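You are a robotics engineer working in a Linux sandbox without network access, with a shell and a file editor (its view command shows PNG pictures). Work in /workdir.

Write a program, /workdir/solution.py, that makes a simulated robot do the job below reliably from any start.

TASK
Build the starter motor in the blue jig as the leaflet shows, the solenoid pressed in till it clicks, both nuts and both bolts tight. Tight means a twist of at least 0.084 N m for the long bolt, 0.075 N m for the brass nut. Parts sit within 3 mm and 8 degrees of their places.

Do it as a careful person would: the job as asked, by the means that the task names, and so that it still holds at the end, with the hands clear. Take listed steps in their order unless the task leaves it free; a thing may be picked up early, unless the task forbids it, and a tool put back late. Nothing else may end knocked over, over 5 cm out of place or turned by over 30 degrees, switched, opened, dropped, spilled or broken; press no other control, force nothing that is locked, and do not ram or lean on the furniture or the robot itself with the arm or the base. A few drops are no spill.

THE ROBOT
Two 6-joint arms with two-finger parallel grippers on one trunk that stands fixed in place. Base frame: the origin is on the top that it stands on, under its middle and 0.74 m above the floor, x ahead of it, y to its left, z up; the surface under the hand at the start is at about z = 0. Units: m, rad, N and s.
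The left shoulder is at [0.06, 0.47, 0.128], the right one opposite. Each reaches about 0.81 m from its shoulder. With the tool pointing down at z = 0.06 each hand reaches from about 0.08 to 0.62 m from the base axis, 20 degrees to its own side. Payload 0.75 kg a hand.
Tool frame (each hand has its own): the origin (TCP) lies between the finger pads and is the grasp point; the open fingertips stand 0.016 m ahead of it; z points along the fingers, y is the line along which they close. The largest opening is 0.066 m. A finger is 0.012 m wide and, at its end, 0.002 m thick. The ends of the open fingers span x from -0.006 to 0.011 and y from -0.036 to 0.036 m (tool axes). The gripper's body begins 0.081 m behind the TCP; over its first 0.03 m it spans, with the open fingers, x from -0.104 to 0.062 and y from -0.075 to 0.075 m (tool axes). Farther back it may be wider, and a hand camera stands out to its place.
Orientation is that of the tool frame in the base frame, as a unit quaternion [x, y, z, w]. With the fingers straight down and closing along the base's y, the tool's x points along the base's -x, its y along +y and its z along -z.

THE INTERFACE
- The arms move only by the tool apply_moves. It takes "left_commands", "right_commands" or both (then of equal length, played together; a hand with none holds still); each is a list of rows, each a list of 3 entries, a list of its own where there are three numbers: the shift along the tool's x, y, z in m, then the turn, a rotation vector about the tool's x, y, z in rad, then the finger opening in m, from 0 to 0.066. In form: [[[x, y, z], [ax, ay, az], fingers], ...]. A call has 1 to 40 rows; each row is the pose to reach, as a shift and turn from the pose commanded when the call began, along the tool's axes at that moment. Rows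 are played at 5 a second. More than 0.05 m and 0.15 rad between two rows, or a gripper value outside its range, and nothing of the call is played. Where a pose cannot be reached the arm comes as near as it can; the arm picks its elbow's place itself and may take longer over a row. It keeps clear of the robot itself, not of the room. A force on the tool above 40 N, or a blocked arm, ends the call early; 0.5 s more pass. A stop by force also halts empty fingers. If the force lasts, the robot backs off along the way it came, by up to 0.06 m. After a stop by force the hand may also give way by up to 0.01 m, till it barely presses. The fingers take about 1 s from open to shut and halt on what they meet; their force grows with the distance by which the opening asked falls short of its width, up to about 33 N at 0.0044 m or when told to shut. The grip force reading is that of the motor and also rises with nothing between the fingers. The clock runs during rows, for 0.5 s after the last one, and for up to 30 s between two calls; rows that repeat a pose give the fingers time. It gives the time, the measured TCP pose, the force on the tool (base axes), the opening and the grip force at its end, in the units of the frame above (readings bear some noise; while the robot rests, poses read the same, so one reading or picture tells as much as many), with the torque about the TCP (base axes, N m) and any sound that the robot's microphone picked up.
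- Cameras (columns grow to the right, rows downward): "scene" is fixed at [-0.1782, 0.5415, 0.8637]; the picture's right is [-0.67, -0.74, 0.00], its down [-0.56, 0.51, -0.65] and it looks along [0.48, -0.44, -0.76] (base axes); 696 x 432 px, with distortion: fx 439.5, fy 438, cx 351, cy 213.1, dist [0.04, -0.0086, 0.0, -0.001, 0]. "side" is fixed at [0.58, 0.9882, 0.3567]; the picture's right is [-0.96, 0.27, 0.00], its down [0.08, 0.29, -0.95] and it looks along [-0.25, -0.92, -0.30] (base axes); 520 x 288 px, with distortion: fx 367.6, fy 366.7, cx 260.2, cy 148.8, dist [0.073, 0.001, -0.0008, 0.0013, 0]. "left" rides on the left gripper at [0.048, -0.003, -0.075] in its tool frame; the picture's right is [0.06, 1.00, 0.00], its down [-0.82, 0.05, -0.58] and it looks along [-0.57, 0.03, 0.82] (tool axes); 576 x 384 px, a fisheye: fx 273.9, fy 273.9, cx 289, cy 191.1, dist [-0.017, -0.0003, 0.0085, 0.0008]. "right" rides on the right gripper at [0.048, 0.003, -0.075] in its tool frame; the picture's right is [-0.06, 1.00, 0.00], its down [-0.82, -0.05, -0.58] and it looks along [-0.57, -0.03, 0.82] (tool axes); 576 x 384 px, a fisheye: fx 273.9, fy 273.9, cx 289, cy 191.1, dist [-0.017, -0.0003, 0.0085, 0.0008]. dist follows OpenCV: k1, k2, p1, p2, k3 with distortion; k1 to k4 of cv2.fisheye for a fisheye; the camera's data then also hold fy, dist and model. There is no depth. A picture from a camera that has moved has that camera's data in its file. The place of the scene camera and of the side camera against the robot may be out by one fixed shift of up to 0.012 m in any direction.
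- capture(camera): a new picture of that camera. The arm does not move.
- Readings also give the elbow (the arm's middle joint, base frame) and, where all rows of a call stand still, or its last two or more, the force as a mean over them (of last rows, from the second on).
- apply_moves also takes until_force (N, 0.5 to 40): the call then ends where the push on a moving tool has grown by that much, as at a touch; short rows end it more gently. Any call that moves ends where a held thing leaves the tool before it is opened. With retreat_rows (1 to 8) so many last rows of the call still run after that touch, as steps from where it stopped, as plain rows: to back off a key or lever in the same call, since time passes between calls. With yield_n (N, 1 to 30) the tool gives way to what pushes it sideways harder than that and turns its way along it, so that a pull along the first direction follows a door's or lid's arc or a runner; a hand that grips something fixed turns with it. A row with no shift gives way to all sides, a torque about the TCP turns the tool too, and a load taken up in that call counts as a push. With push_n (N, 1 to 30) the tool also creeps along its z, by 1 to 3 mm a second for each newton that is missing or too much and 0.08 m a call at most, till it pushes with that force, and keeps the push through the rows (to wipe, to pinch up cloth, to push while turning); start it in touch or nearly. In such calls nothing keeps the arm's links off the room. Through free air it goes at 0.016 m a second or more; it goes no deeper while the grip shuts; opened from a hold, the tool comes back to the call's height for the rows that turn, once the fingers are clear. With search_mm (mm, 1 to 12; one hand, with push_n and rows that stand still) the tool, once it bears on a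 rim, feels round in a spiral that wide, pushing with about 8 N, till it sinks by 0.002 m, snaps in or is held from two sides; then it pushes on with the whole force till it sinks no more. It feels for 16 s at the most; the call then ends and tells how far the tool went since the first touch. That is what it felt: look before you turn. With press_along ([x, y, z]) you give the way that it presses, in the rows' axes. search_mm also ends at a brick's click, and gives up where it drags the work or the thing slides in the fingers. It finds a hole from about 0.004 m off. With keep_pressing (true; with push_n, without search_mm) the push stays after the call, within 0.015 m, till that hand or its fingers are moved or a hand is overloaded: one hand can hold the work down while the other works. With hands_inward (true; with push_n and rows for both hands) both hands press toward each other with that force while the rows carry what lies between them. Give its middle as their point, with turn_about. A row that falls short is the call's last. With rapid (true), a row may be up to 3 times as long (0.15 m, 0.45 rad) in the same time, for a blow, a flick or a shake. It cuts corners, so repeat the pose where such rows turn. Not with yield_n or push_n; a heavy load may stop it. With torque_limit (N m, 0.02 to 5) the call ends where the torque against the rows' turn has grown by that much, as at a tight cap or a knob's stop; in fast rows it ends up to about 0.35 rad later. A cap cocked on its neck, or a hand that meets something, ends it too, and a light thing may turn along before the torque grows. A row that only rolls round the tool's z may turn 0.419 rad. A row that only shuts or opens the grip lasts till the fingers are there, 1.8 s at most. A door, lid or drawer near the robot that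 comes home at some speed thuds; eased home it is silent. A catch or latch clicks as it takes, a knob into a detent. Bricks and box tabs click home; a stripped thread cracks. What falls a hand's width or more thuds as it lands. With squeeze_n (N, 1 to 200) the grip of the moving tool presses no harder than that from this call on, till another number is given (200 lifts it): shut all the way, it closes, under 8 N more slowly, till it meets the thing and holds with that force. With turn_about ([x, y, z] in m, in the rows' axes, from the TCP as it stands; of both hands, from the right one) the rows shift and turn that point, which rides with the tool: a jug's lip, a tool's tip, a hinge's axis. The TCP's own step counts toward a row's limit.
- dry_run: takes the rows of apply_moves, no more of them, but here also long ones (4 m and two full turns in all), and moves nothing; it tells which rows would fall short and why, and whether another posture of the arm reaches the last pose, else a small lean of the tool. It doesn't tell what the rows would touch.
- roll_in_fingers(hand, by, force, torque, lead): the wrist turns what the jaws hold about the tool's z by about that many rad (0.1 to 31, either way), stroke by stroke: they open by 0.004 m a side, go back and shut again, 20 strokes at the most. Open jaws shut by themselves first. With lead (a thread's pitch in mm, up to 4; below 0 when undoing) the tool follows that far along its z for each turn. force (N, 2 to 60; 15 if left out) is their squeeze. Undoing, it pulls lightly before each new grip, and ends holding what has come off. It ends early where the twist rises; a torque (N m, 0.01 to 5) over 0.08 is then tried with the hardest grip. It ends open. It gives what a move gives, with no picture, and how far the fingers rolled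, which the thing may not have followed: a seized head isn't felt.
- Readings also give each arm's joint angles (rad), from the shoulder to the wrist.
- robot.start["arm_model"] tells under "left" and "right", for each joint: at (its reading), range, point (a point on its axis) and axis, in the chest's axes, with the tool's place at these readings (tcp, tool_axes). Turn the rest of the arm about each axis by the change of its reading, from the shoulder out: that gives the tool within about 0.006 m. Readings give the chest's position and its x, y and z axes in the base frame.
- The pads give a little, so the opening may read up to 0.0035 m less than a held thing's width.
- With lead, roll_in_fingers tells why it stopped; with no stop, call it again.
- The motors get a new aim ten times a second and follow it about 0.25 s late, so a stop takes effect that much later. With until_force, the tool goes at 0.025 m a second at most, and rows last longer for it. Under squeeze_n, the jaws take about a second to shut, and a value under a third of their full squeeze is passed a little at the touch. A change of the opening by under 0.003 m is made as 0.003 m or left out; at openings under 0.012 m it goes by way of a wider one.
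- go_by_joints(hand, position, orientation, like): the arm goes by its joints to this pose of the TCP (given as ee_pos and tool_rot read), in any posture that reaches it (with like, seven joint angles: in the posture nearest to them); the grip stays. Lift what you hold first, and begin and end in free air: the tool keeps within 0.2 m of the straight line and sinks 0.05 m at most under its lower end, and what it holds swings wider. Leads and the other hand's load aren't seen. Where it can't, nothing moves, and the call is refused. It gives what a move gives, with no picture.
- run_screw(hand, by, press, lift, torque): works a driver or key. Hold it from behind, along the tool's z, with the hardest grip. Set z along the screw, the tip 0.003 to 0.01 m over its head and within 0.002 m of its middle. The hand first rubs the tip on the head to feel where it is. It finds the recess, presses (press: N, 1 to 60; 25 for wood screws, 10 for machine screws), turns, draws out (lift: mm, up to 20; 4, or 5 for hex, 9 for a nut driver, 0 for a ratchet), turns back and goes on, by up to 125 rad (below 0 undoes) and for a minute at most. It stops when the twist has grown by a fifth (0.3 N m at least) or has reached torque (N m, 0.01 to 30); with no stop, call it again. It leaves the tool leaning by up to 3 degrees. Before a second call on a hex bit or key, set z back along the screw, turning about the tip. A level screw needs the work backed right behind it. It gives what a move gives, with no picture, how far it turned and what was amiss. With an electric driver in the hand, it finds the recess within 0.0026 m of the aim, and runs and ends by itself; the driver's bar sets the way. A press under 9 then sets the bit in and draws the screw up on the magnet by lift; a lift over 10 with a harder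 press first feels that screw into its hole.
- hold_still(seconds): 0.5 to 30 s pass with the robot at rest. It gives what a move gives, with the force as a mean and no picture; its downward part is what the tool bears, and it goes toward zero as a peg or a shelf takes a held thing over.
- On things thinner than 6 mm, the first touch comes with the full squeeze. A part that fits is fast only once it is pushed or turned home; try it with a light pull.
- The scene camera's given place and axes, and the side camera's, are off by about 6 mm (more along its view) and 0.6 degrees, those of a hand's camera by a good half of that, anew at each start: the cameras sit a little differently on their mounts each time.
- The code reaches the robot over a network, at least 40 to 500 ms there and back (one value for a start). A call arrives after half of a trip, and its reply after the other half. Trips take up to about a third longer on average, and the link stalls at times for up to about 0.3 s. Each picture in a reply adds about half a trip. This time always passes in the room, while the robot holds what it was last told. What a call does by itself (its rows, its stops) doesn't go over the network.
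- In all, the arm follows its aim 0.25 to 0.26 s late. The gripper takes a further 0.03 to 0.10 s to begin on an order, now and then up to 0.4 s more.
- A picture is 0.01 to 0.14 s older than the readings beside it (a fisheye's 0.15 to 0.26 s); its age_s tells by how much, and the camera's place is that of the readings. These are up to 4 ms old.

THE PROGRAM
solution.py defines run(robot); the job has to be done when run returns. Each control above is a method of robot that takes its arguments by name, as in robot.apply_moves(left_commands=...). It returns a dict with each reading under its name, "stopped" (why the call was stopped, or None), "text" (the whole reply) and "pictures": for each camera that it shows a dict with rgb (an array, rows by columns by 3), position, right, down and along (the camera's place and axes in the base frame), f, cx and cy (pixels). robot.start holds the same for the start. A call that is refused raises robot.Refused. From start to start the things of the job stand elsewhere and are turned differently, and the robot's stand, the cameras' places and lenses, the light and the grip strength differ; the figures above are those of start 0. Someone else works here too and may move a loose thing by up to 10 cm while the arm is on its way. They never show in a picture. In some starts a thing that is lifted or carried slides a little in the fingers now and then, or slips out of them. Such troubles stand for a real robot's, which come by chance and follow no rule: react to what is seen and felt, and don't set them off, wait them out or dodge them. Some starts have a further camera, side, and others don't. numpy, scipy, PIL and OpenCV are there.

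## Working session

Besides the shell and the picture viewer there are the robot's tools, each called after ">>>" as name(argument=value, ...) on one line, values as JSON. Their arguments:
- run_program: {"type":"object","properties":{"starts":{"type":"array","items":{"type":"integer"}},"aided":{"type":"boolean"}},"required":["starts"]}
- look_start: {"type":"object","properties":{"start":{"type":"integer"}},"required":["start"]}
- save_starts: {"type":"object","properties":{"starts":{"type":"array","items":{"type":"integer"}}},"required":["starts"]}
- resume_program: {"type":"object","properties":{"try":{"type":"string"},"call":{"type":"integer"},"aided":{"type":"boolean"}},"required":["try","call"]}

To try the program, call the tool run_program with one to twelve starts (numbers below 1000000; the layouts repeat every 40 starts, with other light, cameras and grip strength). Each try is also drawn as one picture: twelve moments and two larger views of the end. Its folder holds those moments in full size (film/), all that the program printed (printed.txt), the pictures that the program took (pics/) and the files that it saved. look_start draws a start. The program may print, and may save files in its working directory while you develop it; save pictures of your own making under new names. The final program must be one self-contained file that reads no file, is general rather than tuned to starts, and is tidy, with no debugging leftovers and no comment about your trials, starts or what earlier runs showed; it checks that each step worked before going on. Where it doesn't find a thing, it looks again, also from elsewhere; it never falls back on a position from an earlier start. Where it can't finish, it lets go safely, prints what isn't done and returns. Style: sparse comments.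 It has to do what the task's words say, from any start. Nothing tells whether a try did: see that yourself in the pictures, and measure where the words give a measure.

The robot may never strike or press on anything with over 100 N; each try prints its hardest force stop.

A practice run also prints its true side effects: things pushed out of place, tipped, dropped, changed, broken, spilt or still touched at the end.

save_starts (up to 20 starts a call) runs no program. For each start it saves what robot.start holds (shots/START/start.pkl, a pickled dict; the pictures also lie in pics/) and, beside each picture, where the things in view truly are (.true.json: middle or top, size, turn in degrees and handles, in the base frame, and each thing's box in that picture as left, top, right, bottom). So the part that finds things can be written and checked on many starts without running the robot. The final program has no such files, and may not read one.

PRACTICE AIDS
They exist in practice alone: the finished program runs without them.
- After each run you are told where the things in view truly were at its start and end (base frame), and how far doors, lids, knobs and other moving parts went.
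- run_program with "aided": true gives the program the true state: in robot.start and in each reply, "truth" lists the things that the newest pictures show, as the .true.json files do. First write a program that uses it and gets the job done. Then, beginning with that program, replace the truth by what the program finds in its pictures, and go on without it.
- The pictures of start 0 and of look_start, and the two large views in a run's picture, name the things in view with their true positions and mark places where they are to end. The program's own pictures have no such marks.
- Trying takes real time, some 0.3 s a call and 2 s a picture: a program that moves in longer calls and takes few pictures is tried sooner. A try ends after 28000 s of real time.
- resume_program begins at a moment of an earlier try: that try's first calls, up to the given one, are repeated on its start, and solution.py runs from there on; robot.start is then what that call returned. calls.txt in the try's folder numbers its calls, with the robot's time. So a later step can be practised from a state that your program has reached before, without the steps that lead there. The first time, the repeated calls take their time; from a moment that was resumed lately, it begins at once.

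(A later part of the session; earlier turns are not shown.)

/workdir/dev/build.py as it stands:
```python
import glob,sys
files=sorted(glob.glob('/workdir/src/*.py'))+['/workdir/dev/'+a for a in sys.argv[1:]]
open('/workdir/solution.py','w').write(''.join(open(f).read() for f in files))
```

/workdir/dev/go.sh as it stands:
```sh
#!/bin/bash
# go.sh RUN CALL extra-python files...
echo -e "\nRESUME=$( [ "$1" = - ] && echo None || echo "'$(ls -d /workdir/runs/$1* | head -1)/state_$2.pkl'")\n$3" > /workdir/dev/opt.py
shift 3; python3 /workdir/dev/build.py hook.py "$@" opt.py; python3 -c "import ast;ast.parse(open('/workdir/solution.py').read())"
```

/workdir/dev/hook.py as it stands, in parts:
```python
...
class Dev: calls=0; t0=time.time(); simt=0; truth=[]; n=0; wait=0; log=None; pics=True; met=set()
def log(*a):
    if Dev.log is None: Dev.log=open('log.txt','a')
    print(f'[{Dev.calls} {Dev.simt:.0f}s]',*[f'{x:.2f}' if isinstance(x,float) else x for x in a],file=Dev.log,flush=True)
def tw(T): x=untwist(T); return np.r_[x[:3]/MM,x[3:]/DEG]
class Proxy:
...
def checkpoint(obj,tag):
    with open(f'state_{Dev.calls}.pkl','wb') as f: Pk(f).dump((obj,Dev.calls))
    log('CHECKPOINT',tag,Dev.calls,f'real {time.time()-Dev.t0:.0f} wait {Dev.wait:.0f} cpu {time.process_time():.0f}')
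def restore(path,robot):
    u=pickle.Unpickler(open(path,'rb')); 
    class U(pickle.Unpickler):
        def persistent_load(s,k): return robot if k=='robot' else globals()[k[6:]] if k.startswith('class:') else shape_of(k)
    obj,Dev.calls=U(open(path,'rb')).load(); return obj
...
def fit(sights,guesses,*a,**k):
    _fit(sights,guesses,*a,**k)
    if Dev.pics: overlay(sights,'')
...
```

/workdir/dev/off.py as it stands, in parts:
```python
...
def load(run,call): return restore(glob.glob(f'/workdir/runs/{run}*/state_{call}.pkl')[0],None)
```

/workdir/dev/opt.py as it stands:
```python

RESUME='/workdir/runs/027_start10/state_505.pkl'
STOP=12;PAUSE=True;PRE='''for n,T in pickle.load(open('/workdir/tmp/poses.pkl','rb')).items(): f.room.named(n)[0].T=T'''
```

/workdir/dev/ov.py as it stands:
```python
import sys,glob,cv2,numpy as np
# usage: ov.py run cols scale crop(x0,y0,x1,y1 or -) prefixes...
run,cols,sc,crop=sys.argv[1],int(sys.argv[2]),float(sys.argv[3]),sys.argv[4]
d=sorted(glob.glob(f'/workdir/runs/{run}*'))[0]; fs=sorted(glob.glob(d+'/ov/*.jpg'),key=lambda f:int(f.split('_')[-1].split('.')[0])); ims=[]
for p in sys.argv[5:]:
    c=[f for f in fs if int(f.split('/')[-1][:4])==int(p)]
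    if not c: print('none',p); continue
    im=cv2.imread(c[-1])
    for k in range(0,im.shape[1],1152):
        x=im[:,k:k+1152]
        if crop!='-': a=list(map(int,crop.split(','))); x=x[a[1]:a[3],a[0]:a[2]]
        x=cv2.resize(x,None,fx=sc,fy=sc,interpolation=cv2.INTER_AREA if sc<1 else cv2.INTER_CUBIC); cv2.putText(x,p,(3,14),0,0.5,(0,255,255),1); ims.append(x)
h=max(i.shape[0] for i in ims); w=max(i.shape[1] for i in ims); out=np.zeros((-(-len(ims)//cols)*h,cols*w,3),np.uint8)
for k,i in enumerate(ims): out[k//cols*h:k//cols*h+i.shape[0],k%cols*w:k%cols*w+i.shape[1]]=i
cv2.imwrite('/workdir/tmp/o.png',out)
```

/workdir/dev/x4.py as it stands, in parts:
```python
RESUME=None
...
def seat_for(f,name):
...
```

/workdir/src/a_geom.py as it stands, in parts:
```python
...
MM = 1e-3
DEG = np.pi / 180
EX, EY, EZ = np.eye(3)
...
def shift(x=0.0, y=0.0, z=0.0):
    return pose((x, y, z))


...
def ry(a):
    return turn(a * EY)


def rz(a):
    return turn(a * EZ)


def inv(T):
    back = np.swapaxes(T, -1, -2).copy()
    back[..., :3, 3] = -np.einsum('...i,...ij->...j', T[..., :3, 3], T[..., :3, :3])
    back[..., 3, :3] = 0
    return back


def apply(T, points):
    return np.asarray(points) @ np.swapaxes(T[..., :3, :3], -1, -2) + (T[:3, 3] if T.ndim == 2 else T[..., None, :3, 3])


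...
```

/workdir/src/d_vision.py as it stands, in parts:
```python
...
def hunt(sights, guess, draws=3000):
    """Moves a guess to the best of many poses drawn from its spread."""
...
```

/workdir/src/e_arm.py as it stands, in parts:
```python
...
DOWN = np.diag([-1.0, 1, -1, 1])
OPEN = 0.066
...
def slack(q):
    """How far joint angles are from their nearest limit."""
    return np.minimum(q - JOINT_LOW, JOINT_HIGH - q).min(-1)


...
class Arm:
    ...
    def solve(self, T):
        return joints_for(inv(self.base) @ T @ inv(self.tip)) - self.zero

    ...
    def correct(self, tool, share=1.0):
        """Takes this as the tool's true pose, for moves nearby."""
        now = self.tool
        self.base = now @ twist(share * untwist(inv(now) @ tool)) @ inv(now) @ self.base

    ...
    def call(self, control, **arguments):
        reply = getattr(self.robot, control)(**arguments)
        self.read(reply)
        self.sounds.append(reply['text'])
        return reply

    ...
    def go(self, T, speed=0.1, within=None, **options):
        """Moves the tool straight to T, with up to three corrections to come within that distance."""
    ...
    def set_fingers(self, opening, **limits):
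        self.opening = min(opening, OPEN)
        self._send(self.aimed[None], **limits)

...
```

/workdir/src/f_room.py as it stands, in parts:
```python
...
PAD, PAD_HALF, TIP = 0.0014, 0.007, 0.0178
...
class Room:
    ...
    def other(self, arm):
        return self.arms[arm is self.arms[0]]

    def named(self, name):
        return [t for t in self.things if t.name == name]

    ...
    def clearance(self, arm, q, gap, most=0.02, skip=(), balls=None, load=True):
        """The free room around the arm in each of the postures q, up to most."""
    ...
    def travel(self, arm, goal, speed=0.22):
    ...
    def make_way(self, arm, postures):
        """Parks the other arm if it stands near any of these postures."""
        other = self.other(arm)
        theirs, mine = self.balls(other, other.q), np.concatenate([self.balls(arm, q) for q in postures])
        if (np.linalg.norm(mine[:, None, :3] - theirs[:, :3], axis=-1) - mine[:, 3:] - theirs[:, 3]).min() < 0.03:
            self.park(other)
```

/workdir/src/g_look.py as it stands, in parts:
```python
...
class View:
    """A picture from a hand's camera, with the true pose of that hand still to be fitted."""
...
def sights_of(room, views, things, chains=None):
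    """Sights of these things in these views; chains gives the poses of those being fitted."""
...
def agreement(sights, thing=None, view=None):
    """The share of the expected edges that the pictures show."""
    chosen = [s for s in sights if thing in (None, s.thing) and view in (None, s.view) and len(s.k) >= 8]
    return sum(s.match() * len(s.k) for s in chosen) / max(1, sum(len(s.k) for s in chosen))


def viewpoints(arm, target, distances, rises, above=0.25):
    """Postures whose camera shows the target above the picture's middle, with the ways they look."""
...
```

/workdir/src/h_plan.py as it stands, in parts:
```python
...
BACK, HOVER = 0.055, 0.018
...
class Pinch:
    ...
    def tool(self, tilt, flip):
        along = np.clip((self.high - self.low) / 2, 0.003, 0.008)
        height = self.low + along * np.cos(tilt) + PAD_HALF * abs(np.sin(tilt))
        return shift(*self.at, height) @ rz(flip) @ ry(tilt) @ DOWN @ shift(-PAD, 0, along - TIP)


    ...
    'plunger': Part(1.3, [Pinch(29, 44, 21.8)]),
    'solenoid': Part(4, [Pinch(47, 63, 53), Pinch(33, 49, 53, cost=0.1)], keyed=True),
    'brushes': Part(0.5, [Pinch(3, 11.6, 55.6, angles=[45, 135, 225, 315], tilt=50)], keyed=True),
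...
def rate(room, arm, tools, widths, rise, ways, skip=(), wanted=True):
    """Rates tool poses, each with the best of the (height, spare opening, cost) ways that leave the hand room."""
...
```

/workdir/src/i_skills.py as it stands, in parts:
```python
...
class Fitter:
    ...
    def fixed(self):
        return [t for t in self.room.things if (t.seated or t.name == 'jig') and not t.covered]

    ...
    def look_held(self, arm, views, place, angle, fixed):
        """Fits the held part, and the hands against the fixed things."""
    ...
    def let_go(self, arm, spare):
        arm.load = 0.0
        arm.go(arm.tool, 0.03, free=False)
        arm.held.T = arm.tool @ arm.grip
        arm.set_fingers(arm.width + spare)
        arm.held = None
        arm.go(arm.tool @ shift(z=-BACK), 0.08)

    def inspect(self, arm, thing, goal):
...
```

>>> resume_program(try="027_start10", call=505, aided=true)

```text
start 10: the program ran to its end; ended at 707 s after 58 calls; force stops 0; side effects: st solenoid is still touched; picture: runs/028_start10/film.png
truly, at the start (base frame, m): nose casting middle [0.315, 0.212, 0.035], turned -102.0 degrees; pinion clutch middle [0.567, 0.224, 0.038], turned -176.0 degrees; ring gear middle [0.583, 0.362, 0.013], turned -61.0 degrees; planet carrier middle [0.252, 0.357, 0.038], turned 127.0 degrees; planet gear middle [0.239, 0.086, 0.006], turned -24.0 degrees; planet gear middle [0.184, 0.111, 0.006], turned 162.0 degrees; planet gear middle [0.206, 0.251, 0.006], turned 96.0 degrees; bearing plate middle [0.442, 0.015, 0.005], turned 166.0 degrees; armature middle [0.472, 0.42, 0.06], turned -100.0 degrees; magnet barrel middle [0.583, -0.402, 0.045], turned 69.0 degrees; solenoid plunger middle [0.224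, -0.331, 0.022], turned -32.0 degrees; brush plate middle [0.252, -0.21, 0.016], turned -154.0 degrees; brush cover middle [0.19, -0.082, 0.02], turned -88.0 degrees; new solenoid middle [0.398, -0.414, 0.026], turned 106.0 degrees; long bolt middle [0.478, -0.195, 0.071], turned -111.0 degrees; long bolt middle [0.463, -0.236, 0.071], turned -111.0 degrees
truly, at the end (base frame, m): nose casting middle [0.323, -0.044, 0.079], turned -90.0 degrees; armature middle [0.325, -0.03, 0.167], turned -72.0 degrees; magnet barrel middle [0.325, -0.029, 0.155], turned 128.0 degrees; solenoid plunger middle [0.325, -0.094, 0.106], turned -36.0 degrees; brush plate middle [0.252, -0.21, 0.016], turned -154.0 degrees; brush cover middle [0.19, -0.082, 0.02], turned -88.0 degrees; new solenoid middle [0.324, -0.092, 0.154], turned -90.0 degrees; long bolt middle [0.478, -0.195, 0.071], turned -111.0 degrees; long bolt middle [0.463, -0.236, 0.071], turned -111.0 degrees; brass nut middle [0.294, -0.411, 0.005], turned 99.0 degrees; brass nut middle [0.324, 0.073, 0.005], turned 23.0 degrees; square block middle [0.296, -0.234, 0.012], turned -101.0 degrees; bolt block middle [0.471, -0.216, 0.021], turned -111.0 degrees; starter leaflet middle [0.644, -0.034, 0.133], turned -89.0 degrees; shaft block middle [0.48, 0.24, 0.021], turned -90.0 degrees
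```

```bash
cd /workdir; cat runs/028*/log.txt | sed 's/np.int64//g' | cut -c1-200
```

```text
[505 0s] CHECKPOINT solenoid 505 real 14 wait 0 cpu 1
[505 0s] plan right [(1), (28)] True -0.74 -0.70 [ 0. 20.]
[508 652s] locate solenoid [1.1 0.1 0.2] [-0.7 -1.3 -1.1] tool [ 0.8  0.6  0.2  0.  -0.2  0. ] 0.58
[513 657s] locate solenoid [ 0.5 -0.6  0. ] [-0.2  0.  -0. ] tool [ 0.2  0.   0.   0.1 -0.1 -0.1] 0.54
[517 661s] at grasp [-0.6 -0.7 -0.2  0.1  0.1  0.1] [1.1 0.9 1.2]
[520 664s] gap 52.20 53.00 32.10 [-0.2 -1.4  0.4  0.2  0.1  0.1]
[521 666s] lifted [ 4.2 -0.6  3. ] [ -0.1  -0.4 -10.6] 52.20
[525 672s] weigh solenoid [-10.   -3.2 -10.2  -3. ] -6.60
[526 672s] held solenoid [-1.9  0.6  0.   0.3  1.3 -3.2] 0.49/0.00 tool [0. 0. 0. 0. 0. 0.]
[526 672s] insert -0.01 [0. 6.]
[528 675s] route False 32 tilt 86.83 [ 0.6  0.4  2.  -0.9  1.4  2.2] [0.8 0.2 1.5 0.5 1.2 1.9] 0.45
[536 685s] held solenoid [ 2.3 -1.3  0.2 -0.9 -1.3  0.6] 0.49/0.60 0.49/0.61 tool [-0.8  0.5 -1.  -0.   0.6  0.2]
[536 685s]   gate [ 2.5 -3.   0.9] [-1.5 -0.6  0.5]
[542 689s] held solenoid [-1.1 -1.  -0.1 -0.8  0.8  0.1] 0.49/0.56 0.55/0.58 tool [-0.5  0.   0.1  0.3  0.  -0.1]
[542 689s]   gate [-1.6 -1.5  0.3] [-1.   0.9  0.4]
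[548 692s] held solenoid [ 0.1  0.2 -0.   0.1 -0.1  0.1] 0.49/0.59 0.55/0.58 tool [ 0.1  0.1 -0.  -0.2  0.1  0. ]
[548 692s]   gate [-0.7 -0.5 -1. ] [ 0.1  0.2 -0.1]
[550 695s]   lower 10.30 [ 1.2 -0.1  3.2] [ 0.6  1.  -0.7] 52.20
[551 696s]   lower 6.75 [-0.1  2.1  6.4] [2.1 0.8 3.5] 52.20
[551 696s]   caught 13.18 [-0.1  2.1] next [-0.2 -0. ]
[554 700s]   lower 8.27 [-0.8  1.7  1.8] [ 0.6  0.  -2. ] 52.20
[555 701s]   lower 0.00 [-0.8  1.2  3.4] [ 1.2  1.7 -2.5] 52.20
[557 701s] held solenoid [ 1.2  0.1  0.3  0.1 -0.9 -0.1] 0.50/0.67 0.58/0.62 tool [ 0.3 -0.  -0.3  0.1 -0.2  0.1]
[557 701s]   gate [ 0.1 -1.   4.1] [ 0.4 -0.2 -0.1]
[561 706s]   lower 0.00 [-0.5  1.8  2. ] [-0.2 -3.4  8.6] 52.20
[563 706s] held solenoid [-0.6 -1.   0.  -0.8  0.5  0.1] 0.50/0.77 0.50/0.60 tool [ 0.1 -0.7  0.2 -0.1 -0.1 -0. ]
[563 706s] down [-2.3 -2.1  1.9 -0.9  1.3 -0.4]
[563 706s] TRUTH []
[563 706s] CHECKPOINT end 563 real 60 wait 42 cpu 5
```

```bash
cd /workdir; sed -i "s/'solenoid': Part(4,/'solenoid': Part(6,/" src/h_plan.py; cat > dev/x5.py <<'E'

def run(robot):
    robot=Proxy(robot)
    try:
        f=restore(RESUME,robot); room=f.room; arm=room.arms[1]; seat=seat_for(f,'solenoid'); goal=seat.T; arm.load=6
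        for F in (0,8,16,24,32):
            T=shift(z=(arm.tool@arm.grip-goal)[2,3])@goal@inv(arm.grip)
            arm.go(T,0.03,push=-F*EZ,rest=3); log(F,tw(inv(goal)@arm.tool@arm.grip),arm.force,arm.gap/MM)
            f.look_held(arm,[View(arm),View(room.other(arm))],0.001,0.03,f.fixed()); log(tw(inv(goal)@arm.tool@arm.grip),[(t['centre'],t['yaw'],t['tilt']) for t in Dev.truth if 'new' in t['name']])
        f.let_go(arm,0.012); th=room.named('solenoid')[0]; f.inspect(arm,th,goal)
        checkpoint(f,'x')
    except Exception: traceback.print_exc(file=sys.stdout)
E
dev/go.sh 028 563 "STOP=11" x4.py x5.py
```

```text
(no output)
```

>>> resume_program(try="028_start10", call=563, aided=true)

```text
start 10: the program ran to its end; ended at 728 s after 20 calls; force stops 1, the hardest at 47 N; side effects: st yoke is still touched; picture: runs/029_start10/film.png
truly, at the start (base frame, m): nose casting middle [0.315, 0.212, 0.035], turned -102.0 degrees; pinion clutch middle [0.567, 0.224, 0.038], turned -176.0 degrees; ring gear middle [0.583, 0.362, 0.013], turned -61.0 degrees; planet carrier middle [0.252, 0.357, 0.038], turned 127.0 degrees; planet gear middle [0.239, 0.086, 0.006], turned -24.0 degrees; planet gear middle [0.184, 0.111, 0.006], turned 162.0 degrees; planet gear middle [0.206, 0.251, 0.006], turned 96.0 degrees; bearing plate middle [0.442, 0.015, 0.005], turned 166.0 degrees; armature middle [0.472, 0.42, 0.06], turned -100.0 degrees; magnet barrel middle [0.583, -0.402, 0.045], turned 69.0 degrees; solenoid plunger middle [0.224, -0.331, 0.022], turned -32.0 degrees; brush plate middle [0.252, -0.21, 0.016], turned -154.0 degrees; brush cover middle [0.19, -0.082, 0.02], turned -88.0 degrees; new solenoid middle [0.398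, -0.414, 0.026], turned 106.0 degrees; long bolt middle [0.478, -0.195, 0.071], turned -111.0 degrees; long bolt middle [0.463, -0.236, 0.071], turned -111.0 degrees
truly, at the end (base frame, m): nose casting middle [0.336, -0.074, 0.09], turned -107.0 degrees; pinion clutch middle [0.338, -0.049, 0.087], turned 164.0 degrees; armature middle [0.354, -0.132, 0.156], turned -87.0 degrees; magnet barrel middle [0.352, -0.123, 0.15], turned 117.0 degrees; solenoid plunger middle [0.332, -0.126, 0.07], turned -27.0 degrees; brush plate middle [0.252, -0.21, 0.016], turned -154.0 degrees; brush cover middle [0.19, -0.082, 0.02], turned -88.0 degrees; new solenoid middle [0.339, -0.162, 0.099], turned -110.0 degrees; long bolt middle [0.478, -0.195, 0.071], turned -111.0 degrees; long bolt middle [0.463, -0.236, 0.071], turned -111.0 degrees; brass nut middle [0.294, -0.411, 0.005], turned 99.0 degrees; brass nut middle [0.324, 0.073, 0.005], turned 23.0 degrees; square block middle [0.296, -0.234, 0.012], turned -101.0 degrees; bolt block middle [0.471, -0.216, 0.021], turned -111.0 degrees; starter leaflet middle [0.644, -0.034, 0.133], turned -89.0 degrees; shaft block middle [0.48, 0.24, 0.021], turned -90.0 degrees
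```

```bash
cd /workdir; cat runs/029*/log.txt | sed 's/np.int64//g' | cut -c1-250; ls runs/029*/ov
```

```text
[564 709s] 0 [-3.1 -1.9  4.8 -0.4  0.8 -0.5] [-5.3 -4.8 -7.6] 52.00
[566 709s] held solenoid [ 1.7  0.8  0.2  1.2 -3.4 -3.1] 0.46/0.76 0.50/0.59 tool [ 0.2 -0.1 -0.   0.   0.1  0.1]
[566 709s] [-1.5 -1.4  5.1  0.6 -2.5 -3.8] [([0.324, -0.089, 0.157], -93.0, 6)]
[567 712s] 8 [ 0.6 -1.6  4.4  0.7 -0.6  0.9] [-0.4  4.3  5.8] 52.00
[569 712s] held solenoid [-0.3  0.4 -0.1  0.3  0.1 -0.1] 0.49/0.74 0.51/0.61 tool [ 1.6  0.6  0.4  0.2 -0.9  0.2]
[569 712s] [-0.5 -1.2  4.6  1.  -1.4  0.7] [([0.324, -0.093, 0.156], -89.0, 4)]
[570 715s] 16 [11.9  1.  -1.7  3.2 -3.8  2.1] [-1.2  2.6  8.7] 52.00
[572 715s] held solenoid [ 1.2 -1.7  0.  -3.1  1.9  0.8] 0.36/0.41 0.29/0.30 tool [ 4.   4.8  4.7  1.8 -0.3  0.4]
[572 715s] [ 6.8  0.2 -3.7 -1.5 -2.9  3.4] [([0.325, -0.105, 0.15], -87.0, 5)]
[573 719s] 24 [ 39.6  15.6 -27.8   3.7  -8.2   2.3] [ 1.3 -4.7  8.3] 52.00
[575 719s] held solenoid [-2.2  2.6  1.5  1.1  2.7 -1. ] 0.12/0.07 0.15/0.22 tool [-2.4  0.3 -0.8 -0.8  0.3  0.1]
[575 719s] [ 38.7  19.7 -26.4   5.3  -4.9   1.1] [([0.338, -0.139, 0.126], -88.0, 34)]
[576 724s]   reply apply_moves stopped in row 19 (right hand): the force on the tool passed its limit at 47 N (the readings are from after the stop); the commanded pose is now the measured one heard: snap | stops so far: 1, the hardest at 47 N | stop
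[576 724s] 32 [ 23.6  22.2 -27.5   4.6  -4.2   1.4] [-0.7  0.7 -2.2] 51.70
[578 724s] held solenoid [-0.6 -1.7 -2.7 -1.2  1.   1.1] 0.08/0.09 0.10/0.25 tool [-2.5  2.9  3.6  0.4  0.4  0.4]
[578 724s] [ 22.8  23.4 -34.4   2.6  -3.1   2.3] [([0.343, -0.128, 0.129], -82.0, 29)]
[579 725s]   reply apply_moves None stops so far: 1, the hardest at 47 N
[580 726s]   reply apply_moves None stops so far: 1, the hardest at 47 N
[581 728s]   reply apply_moves None stops so far: 1, the hardest at 47 N
[583 728s] inspect solenoid [ 3.7 -3.7  3.4 -4.2 -3.9  0.2] 0.10 0.10
[583 728s] CHECKPOINT x 583 real 100 wait 59 cpu 3
0566_1.jpg
0569_2.jpg
0572_3.jpg
0575_4.jpg
0578_5.jpg
0583_6.jpg
```

```bash
cd /workdir; cat > dev/x5.py <<'E'

def hold_down(f,arm,nose):
    room=f.room; arm.base=arm.fitted
    tools=np.array([nose.T@shift(-0.0425,0,0.0192)@rz(a*DEG)@ry(-t*DEG)@rz(r*DEG)@DOWN@shift(-PAD,0,-TIP) for a in range(-30,31,15) for t in (35,45,55) for r in (90,270)])
    score=rate(room,arm,tools,np.zeros(len(tools)),0.02,[(0.004,0,0)])[0]; log(score)
    T=tools[score.argmax()]
    room.travel(arm,arm.solve(T@shift(z=-BACK)))
    v=View(arm); ss=sights_of(room,[v],f.fixed()); hunt(ss,v.tool); fit(ss,[v.tool]); log('tool',tw(inv(arm.tool)@v.tool.T),agreement(ss)); arm.correct(v.tool.T)
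    arm.set_fingers(0)
    arm.go(shift(z=0.005)@T,0.05,0.0015); log(tw(inv(T)@arm.tool),arm.force)
    arm.go(shift(z=-0.001)@T,0.03,push=-20*EZ,rest=2); log('held down',(arm.tool-T)[:3,3]/MM,arm.force)
def run(robot):
    robot=Proxy(robot)
    try:
        f=restore(RESUME,robot); room=f.room; arm=room.arms[1]; seat=seat_for(f,'solenoid'); goal=seat.T
        hold_down(f,room.arms[0],room.named('nose')[0]); checkpoint(f,'held')
        for F in (6,12,18,24,30):
            r=arm.call('apply_moves',right_commands=[[[0,0,0],[0,0,0],0.0]]*15,push_n=F,press_along=(-EZ@arm.aim[:3,:3]).tolist(),keep_pressing=True)
            log(F,tw(inv(goal)@arm.tool@arm.grip),arm.force,arm.gap/MM,r['left_wrist_force'])
            robot.capture(camera='right'); log([(t['centre'],t['yaw'],t['tilt']) for t in Dev.truth if 'new' in t['name'] or 'nose' in t['name']])
            if 'heard' in r['text']: break
        checkpoint(f,'x')
    except Exception: traceback.print_exc(file=sys.stdout)
E
dev/go.sh 028 563 "STOP=11" x4.py x5.py
```

```text
(no output)
```

>>> resume_program(try="028_start10", call=563, aided=true)

```text
start 10: the program ran to its end; ended at 737 s after 15 calls; force stops 1, the hardest at 50 N; side effects: st solenoid is still touched; picture: runs/030_start10/film.png
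truly, at the start (base frame, m): nose casting middle [0.315, 0.212, 0.035], turned -102.0 degrees; pinion clutch middle [0.567, 0.224, 0.038], turned -176.0 degrees; ring gear middle [0.583, 0.362, 0.013], turned -61.0 degrees; planet carrier middle [0.252, 0.357, 0.038], turned 127.0 degrees; planet gear middle [0.239, 0.086, 0.006], turned -24.0 degrees; planet gear middle [0.184, 0.111, 0.006], turned 162.0 degrees; planet gear middle [0.206, 0.251, 0.006], turned 96.0 degrees; bearing plate middle [0.442, 0.015, 0.005], turned 166.0 degrees; armature middle [0.472, 0.42, 0.06], turned -100.0 degrees; magnet barrel middle [0.583, -0.402, 0.045], turned 69.0 degrees; solenoid plunger middle [0.224, -0.331, 0.022], turned -32.0 degrees; brush plate middle [0.252, -0.21, 0.016], turned -154.0 degrees; brush cover middle [0.19, -0.082, 0.02], turned -88.0 degrees; new solenoid middle [0.398, -0.414, 0.026], turned 106.0 degrees; long bolt middle [0.478, -0.195, 0.071], turned -111.0 degrees; long bolt middle [0.463, -0.236, 0.071], turned -111.0 degrees
truly, at the end (base frame, m): nose casting middle [0.323, -0.044, 0.079], turned -90.0 degrees; armature middle [0.325, -0.03, 0.167], turned -72.0 degrees; magnet barrel middle [0.325, -0.029, 0.155], turned 128.0 degrees; brush plate middle [0.252, -0.21, 0.016], turned -154.0 degrees; brush cover middle [0.19, -0.082, 0.02], turned -88.0 degrees; new solenoid middle [0.325, -0.09, 0.154], turned -93.0 degrees; long bolt middle [0.478, -0.195, 0.071], turned -111.0 degrees; long bolt middle [0.463, -0.236, 0.071], turned -111.0 degrees; brass nut middle [0.294, -0.411, 0.005], turned 99.0 degrees; brass nut middle [0.324, 0.073, 0.005], turned 23.0 degrees; square block middle [0.296, -0.234, 0.012], turned -101.0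 degrees; bolt block middle [0.471, -0.216, 0.021], turned -111.0 degrees; shaft block middle [0.48, 0.24, 0.021], turned -90.0 degrees; starter leaflet middle [0.644, -0.034, 0.133], turned -89.0 degrees
```

```bash
cd /workdir; cat runs/030*/log.txt | sed 's/np.int64//g' | cut -c1-300
```

```text
[563 0s] [-inf -inf -0.5 -inf -0.6 -0.7 -inf -inf -0.5 -inf -0.6 -0.8 -inf -inf -0.5 -inf -0.6 -0.8 -inf -inf -1.1 -1.1 -1.1 -1.1 -inf -inf -inf -inf -inf -inf]
[565 712s] tool [ 1.3 -0.4 -0.3 -0.4  0.2 -0. ] 0.64
[567 716s] [ 0.9 -3.3 -4.1 -0.3 -0.   0.2] [-4.1  4.3  1.1]
[568 718s]   reply apply_moves stopped in row 11 (left hand): the force on the tool passed its limit at 50 N (the readings are from after the stop); the commanded pose is now the measured one stops so far: 1, the hardest at 50 N | stopped in row 11 (left hand): the force on the tool passed its limit
[568 718s] held down [ 0.1 -2.   4.6] [ 1.1 -1.7  0.2]
[568 718s] CHECKPOINT held 568 real 28 wait 25 cpu 2
[569 722s]   reply apply_moves None stops so far: 1, the hardest at 50 N
[569 722s] 6 [-2.3 -1.8  2.3 -0.5  1.6 -0. ] [-0.1 -0.7  3.9] 52.00 [0.3, -2.2, 0.9]
[570 722s] [([0.323, -0.044, 0.079], -90.0, 0), ([0.324, -0.091, 0.154], -93.0, 4)]
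[571 726s]   reply apply_moves None stops so far: 1, the hardest at 50 N
[571 726s] 12 [-2.5 -2.   1.8 -0.6  1.8 -0.3] [ 0.  -3.2  9.1] 52.00 [0.0, -0.6, 0.9]
[572 726s] [([0.323, -0.044, 0.079], -90.0, 0), ([0.324, -0.091, 0.154], -93.0, 4)]
[573 729s]   reply apply_moves None stops so far: 1, the hardest at 50 N
[573 729s] 18 [-2.7 -1.9  1.8 -0.4  2.1 -0.2] [-1.8 -5.6 12.5] 52.00 [-1.0, 0.0, 0.6]
[574 729s] [([0.323, -0.044, 0.079], -90.0, 0), ([0.324, -0.091, 0.154], -93.0, 4)]
[575 733s]   reply apply_moves None stops so far: 1, the hardest at 50 N
[575 733s] 24 [-3.4 -1.7  1.5 -0.3  2.8 -0.5] [ -3.2 -10.1  19.9] 52.00 [-0.7, 1.3, 0.1]
[576 733s] [([0.323, -0.044, 0.079], -90.0, 0), ([0.324, -0.091, 0.154], -93.0, 4)]
[577 737s]   reply apply_moves None stops so far: 1, the hardest at 50 N
[577 737s] 30 [-7.3 -0.7 -3.6  0.4  4.  -0.7] [ -7.1 -12.2  24.5] 52.00 [-0.1, 0.2, -0.4]
[578 737s] [([0.323, -0.044, 0.079], -90.0, 0), ([0.325, -0.09, 0.154], -93.0, 4)]
[578 737s] CHECKPOINT x 578 real 80 wait 78 cpu 2
```

```bash
cd /workdir; python3 dev/ov.py 028 4 0.9 330,60,830,560 548 557 563; python3 - <<'E'
import cv2
a=cv2.imread('/workdir/tmp/o.png'); print(a.shape)
E
```

```text
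(900, 1800, 3)
```

View /workdir/tmp/o.png

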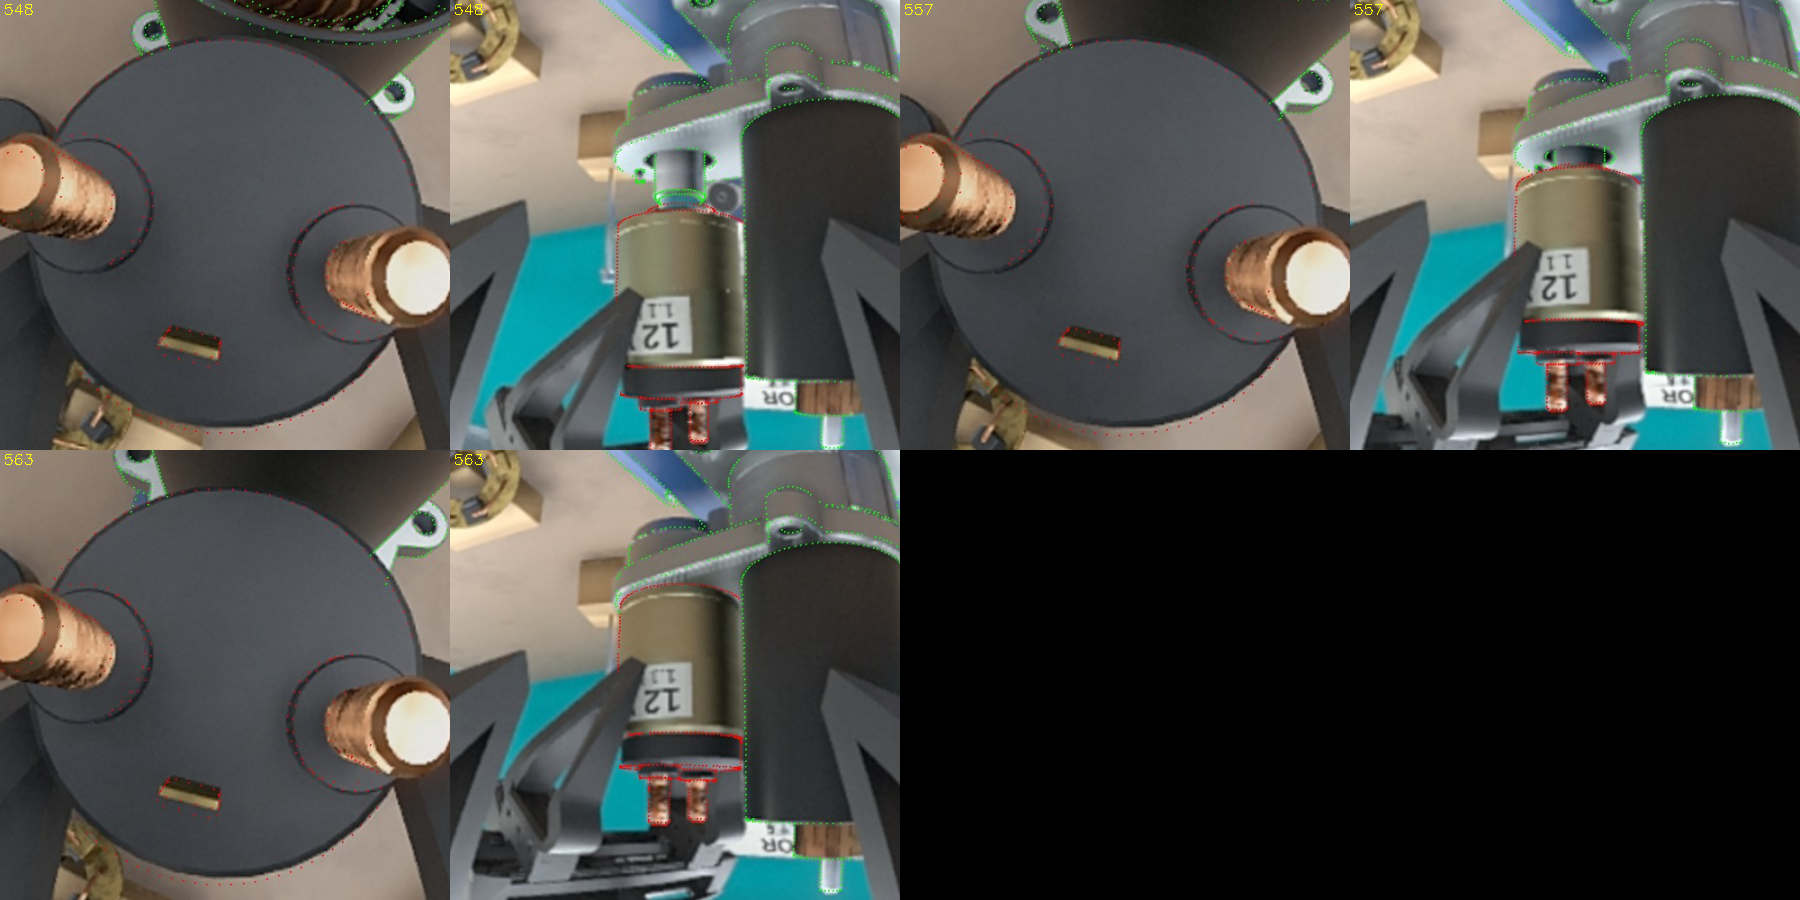

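```bash
cd /workdir; cat > dev/x5.py <<'E'

def run(robot):
    robot=Proxy(robot)
    try:
        f=restore(RESUME,robot); room=f.room; arm=room.arms[1]; th=room.named('solenoid')[0]; th.T=pickle.load(open('/workdir/tmp/poses.pkl','rb'))['solenoid']
        for t,dist,rises in ((th,(0.12,0.14),(25,35,45)),):
            q,fr=viewpoints(arm,t.T[:3,3],dist,rises,0.2); k=(room.clearance(arm,q,OPEN,0.02)>0.008)&(slack(q)>0.08); q,fr=q[k],fr[k]
            j=(fr[:,:3,2]@t.T[:3,2]).argmax(); room.travel(arm,q[j]); v=View(arm); ss=sights_of(room,[v],[t]); fit(ss,[v.tool])
        t=room.named('nose')[0]; arm.base=arm.fitted
        for want in (EX,-EY):
            q,fr=viewpoints(arm,apply(t.T,(0.075,0,0.067)),(0.12,0.14),(20,30,45),0.2); k=(room.clearance(arm,q,OPEN,0.02)>0.012)&(slack(q)>0.08); q,fr=q[k],fr[k]
            j=(fr[:,:3,2]@want).argmax(); room.make_way(arm,[q[j]]); room.travel(arm,q[j]); v=View(arm); ss=sights_of(room,[v],f.fixed()); hunt(ss,v.tool); fit(ss,[v.tool])
    except Exception: traceback.print_exc(file=sys.stdout)
E
dev/go.sh 027 505 "STOP=11" x4.py x5.py
```

```text
(no output)
```

>>> resume_program(try="027_start10", call=505)

```text
start 10: the program ran to its end; ended at 673 s after 7 calls; force stops 0; side effects: none; picture: runs/031_start10/film.png
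truly, at the start (base frame, m): nose casting middle [0.315, 0.212, 0.035], turned -102.0 degrees; pinion clutch middle [0.567, 0.224, 0.038], turned -176.0 degrees; ring gear middle [0.583, 0.362, 0.013], turned -61.0 degrees; planet carrier middle [0.252, 0.357, 0.038], turned 127.0 degrees; planet gear middle [0.239, 0.086, 0.006], turned -24.0 degrees; planet gear middle [0.184, 0.111, 0.006], turned 162.0 degrees; planet gear middle [0.206, 0.251, 0.006], turned 96.0 degrees; bearing plate middle [0.442, 0.015, 0.005], turned 166.0 degrees; armature middle [0.472, 0.42, 0.06], turned -100.0 degrees; magnet barrel middle [0.583, -0.402, 0.045], turned 69.0 degrees; solenoid plunger middle [0.224, -0.331, 0.022], turned -32.0 degrees; brush plate middle [0.252, -0.21, 0.016], turned -154.0 degrees; brush cover middle [0.19, -0.082, 0.02], turned -88.0 degrees; new solenoid middle [0.398, -0.414, 0.026], turned 106.0 degrees; long bolt middle [0.478, -0.195, 0.071], turned -111.0 degrees; long bolt middle [0.463, -0.236, 0.071], turned -111.0 degrees
truly, at the end (base frame, m): nose casting middle [0.323, -0.044, 0.079], turned -90.0 degrees; armature middle [0.325, -0.03, 0.167], turned -72.0 degrees; magnet barrel middle [0.325, -0.029, 0.155], turned 128.0 degrees; solenoid plunger middle [0.325, -0.093, 0.106], turned -34.0 degrees; brush plate middle [0.252, -0.21, 0.016], turned -154.0 degrees; brush cover middle [0.19, -0.082, 0.02], turned -88.0 degrees; new solenoid middle [0.398, -0.414, 0.026], turned 106.0 degrees; long bolt middle [0.478, -0.195, 0.071], turned -111.0 degrees; long bolt middle [0.463, -0.236, 0.071], turned -111.0 degrees; brass nut middle [0.294, -0.411, 0.005], turned 99.0 degrees; brass nut middle [0.324, 0.073, 0.005], turned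 23.0 degrees; square block middle [0.296, -0.234, 0.012], turned -101.0 degrees; bolt block middle [0.471, -0.216, 0.021], turned -111.0 degrees; shaft block middle [0.48, 0.24, 0.021], turned -90.0 degrees; starter leaflet middle [0.644, -0.034, 0.133], turned -89.0 degrees
```

```bash
cd /workdir; python3 dev/ov.py 031 3 1.4 370,80,780,440 $(ls runs/031*/ov | cut -c1-4)
```

```text
(no output)
```

View /workdir/tmp/o.png

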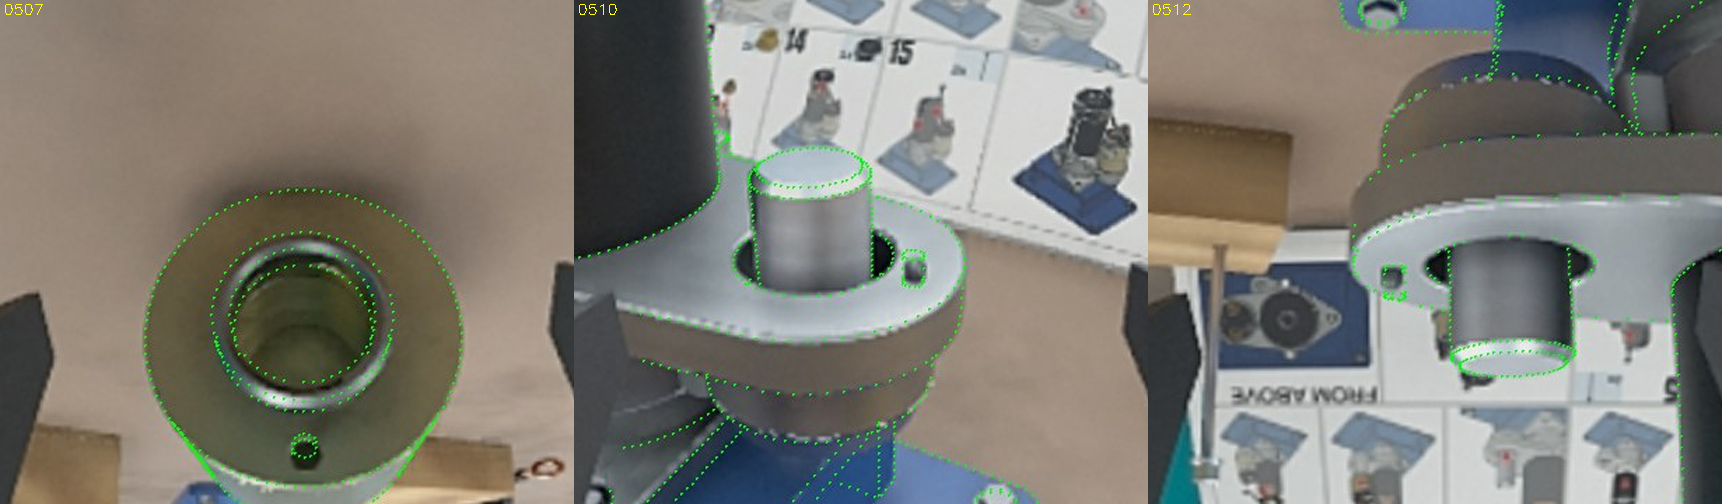

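```bash
cd /workdir; ls; wc -l src/*.py dev/*.py; ls runs | tail -5
```

```text
dev
pics
runs
shots
solution.py
src
start0
tmp
   107 src/a_geom.py
   205 src/b_solid.py
   161 src/c_models.py
   239 src/d_vision.py
   227 src/e_arm.py
   182 src/f_room.py
   143 src/g_look.py
   225 src/h_plan.py
   204 src/i_skills.py
    21 dev/b1.py
    38 dev/b2.py
    46 dev/b3.py
     3 dev/build.py
    70 dev/bundle.py
    85 dev/calib.py
    35 dev/core0.py
    52 dev/core1.py
    18 dev/e1.py
    34 dev/e2.py
    25 dev/e3.py
    48 dev/e4.py
    79 dev/hook.py
    11 dev/k1.py
    24 dev/k2.py
    21 dev/kin0.py
    15 dev/leaf.py
    21 dev/lib.py
     7 dev/off.py
     3 dev/opt.py
    15 dev/ov.py
    15 dev/p1.py
     7 dev/refit.py
    17 dev/show.py
     6 dev/sub.py
     7 dev/t1.py
    12 dev/t2.py
     7 dev/t3.py
     6 dev/t4.py
    10 dev/t5.py
    18 dev/t6.py
     4 dev/t7.py
    17 dev/t8.py
    24 dev/tpl.py
    55 dev/util.py
    16 dev/v1.py
     6 dev/v2.py
    36 dev/wcam.py
    28 dev/x1.py
    16 dev/x2.py
    18 dev/x3.py
    59 dev/x4.py
    13 dev/x5.py
  2761 total
027_start10
028_start10
029_start10
030_start10
031_start10
```

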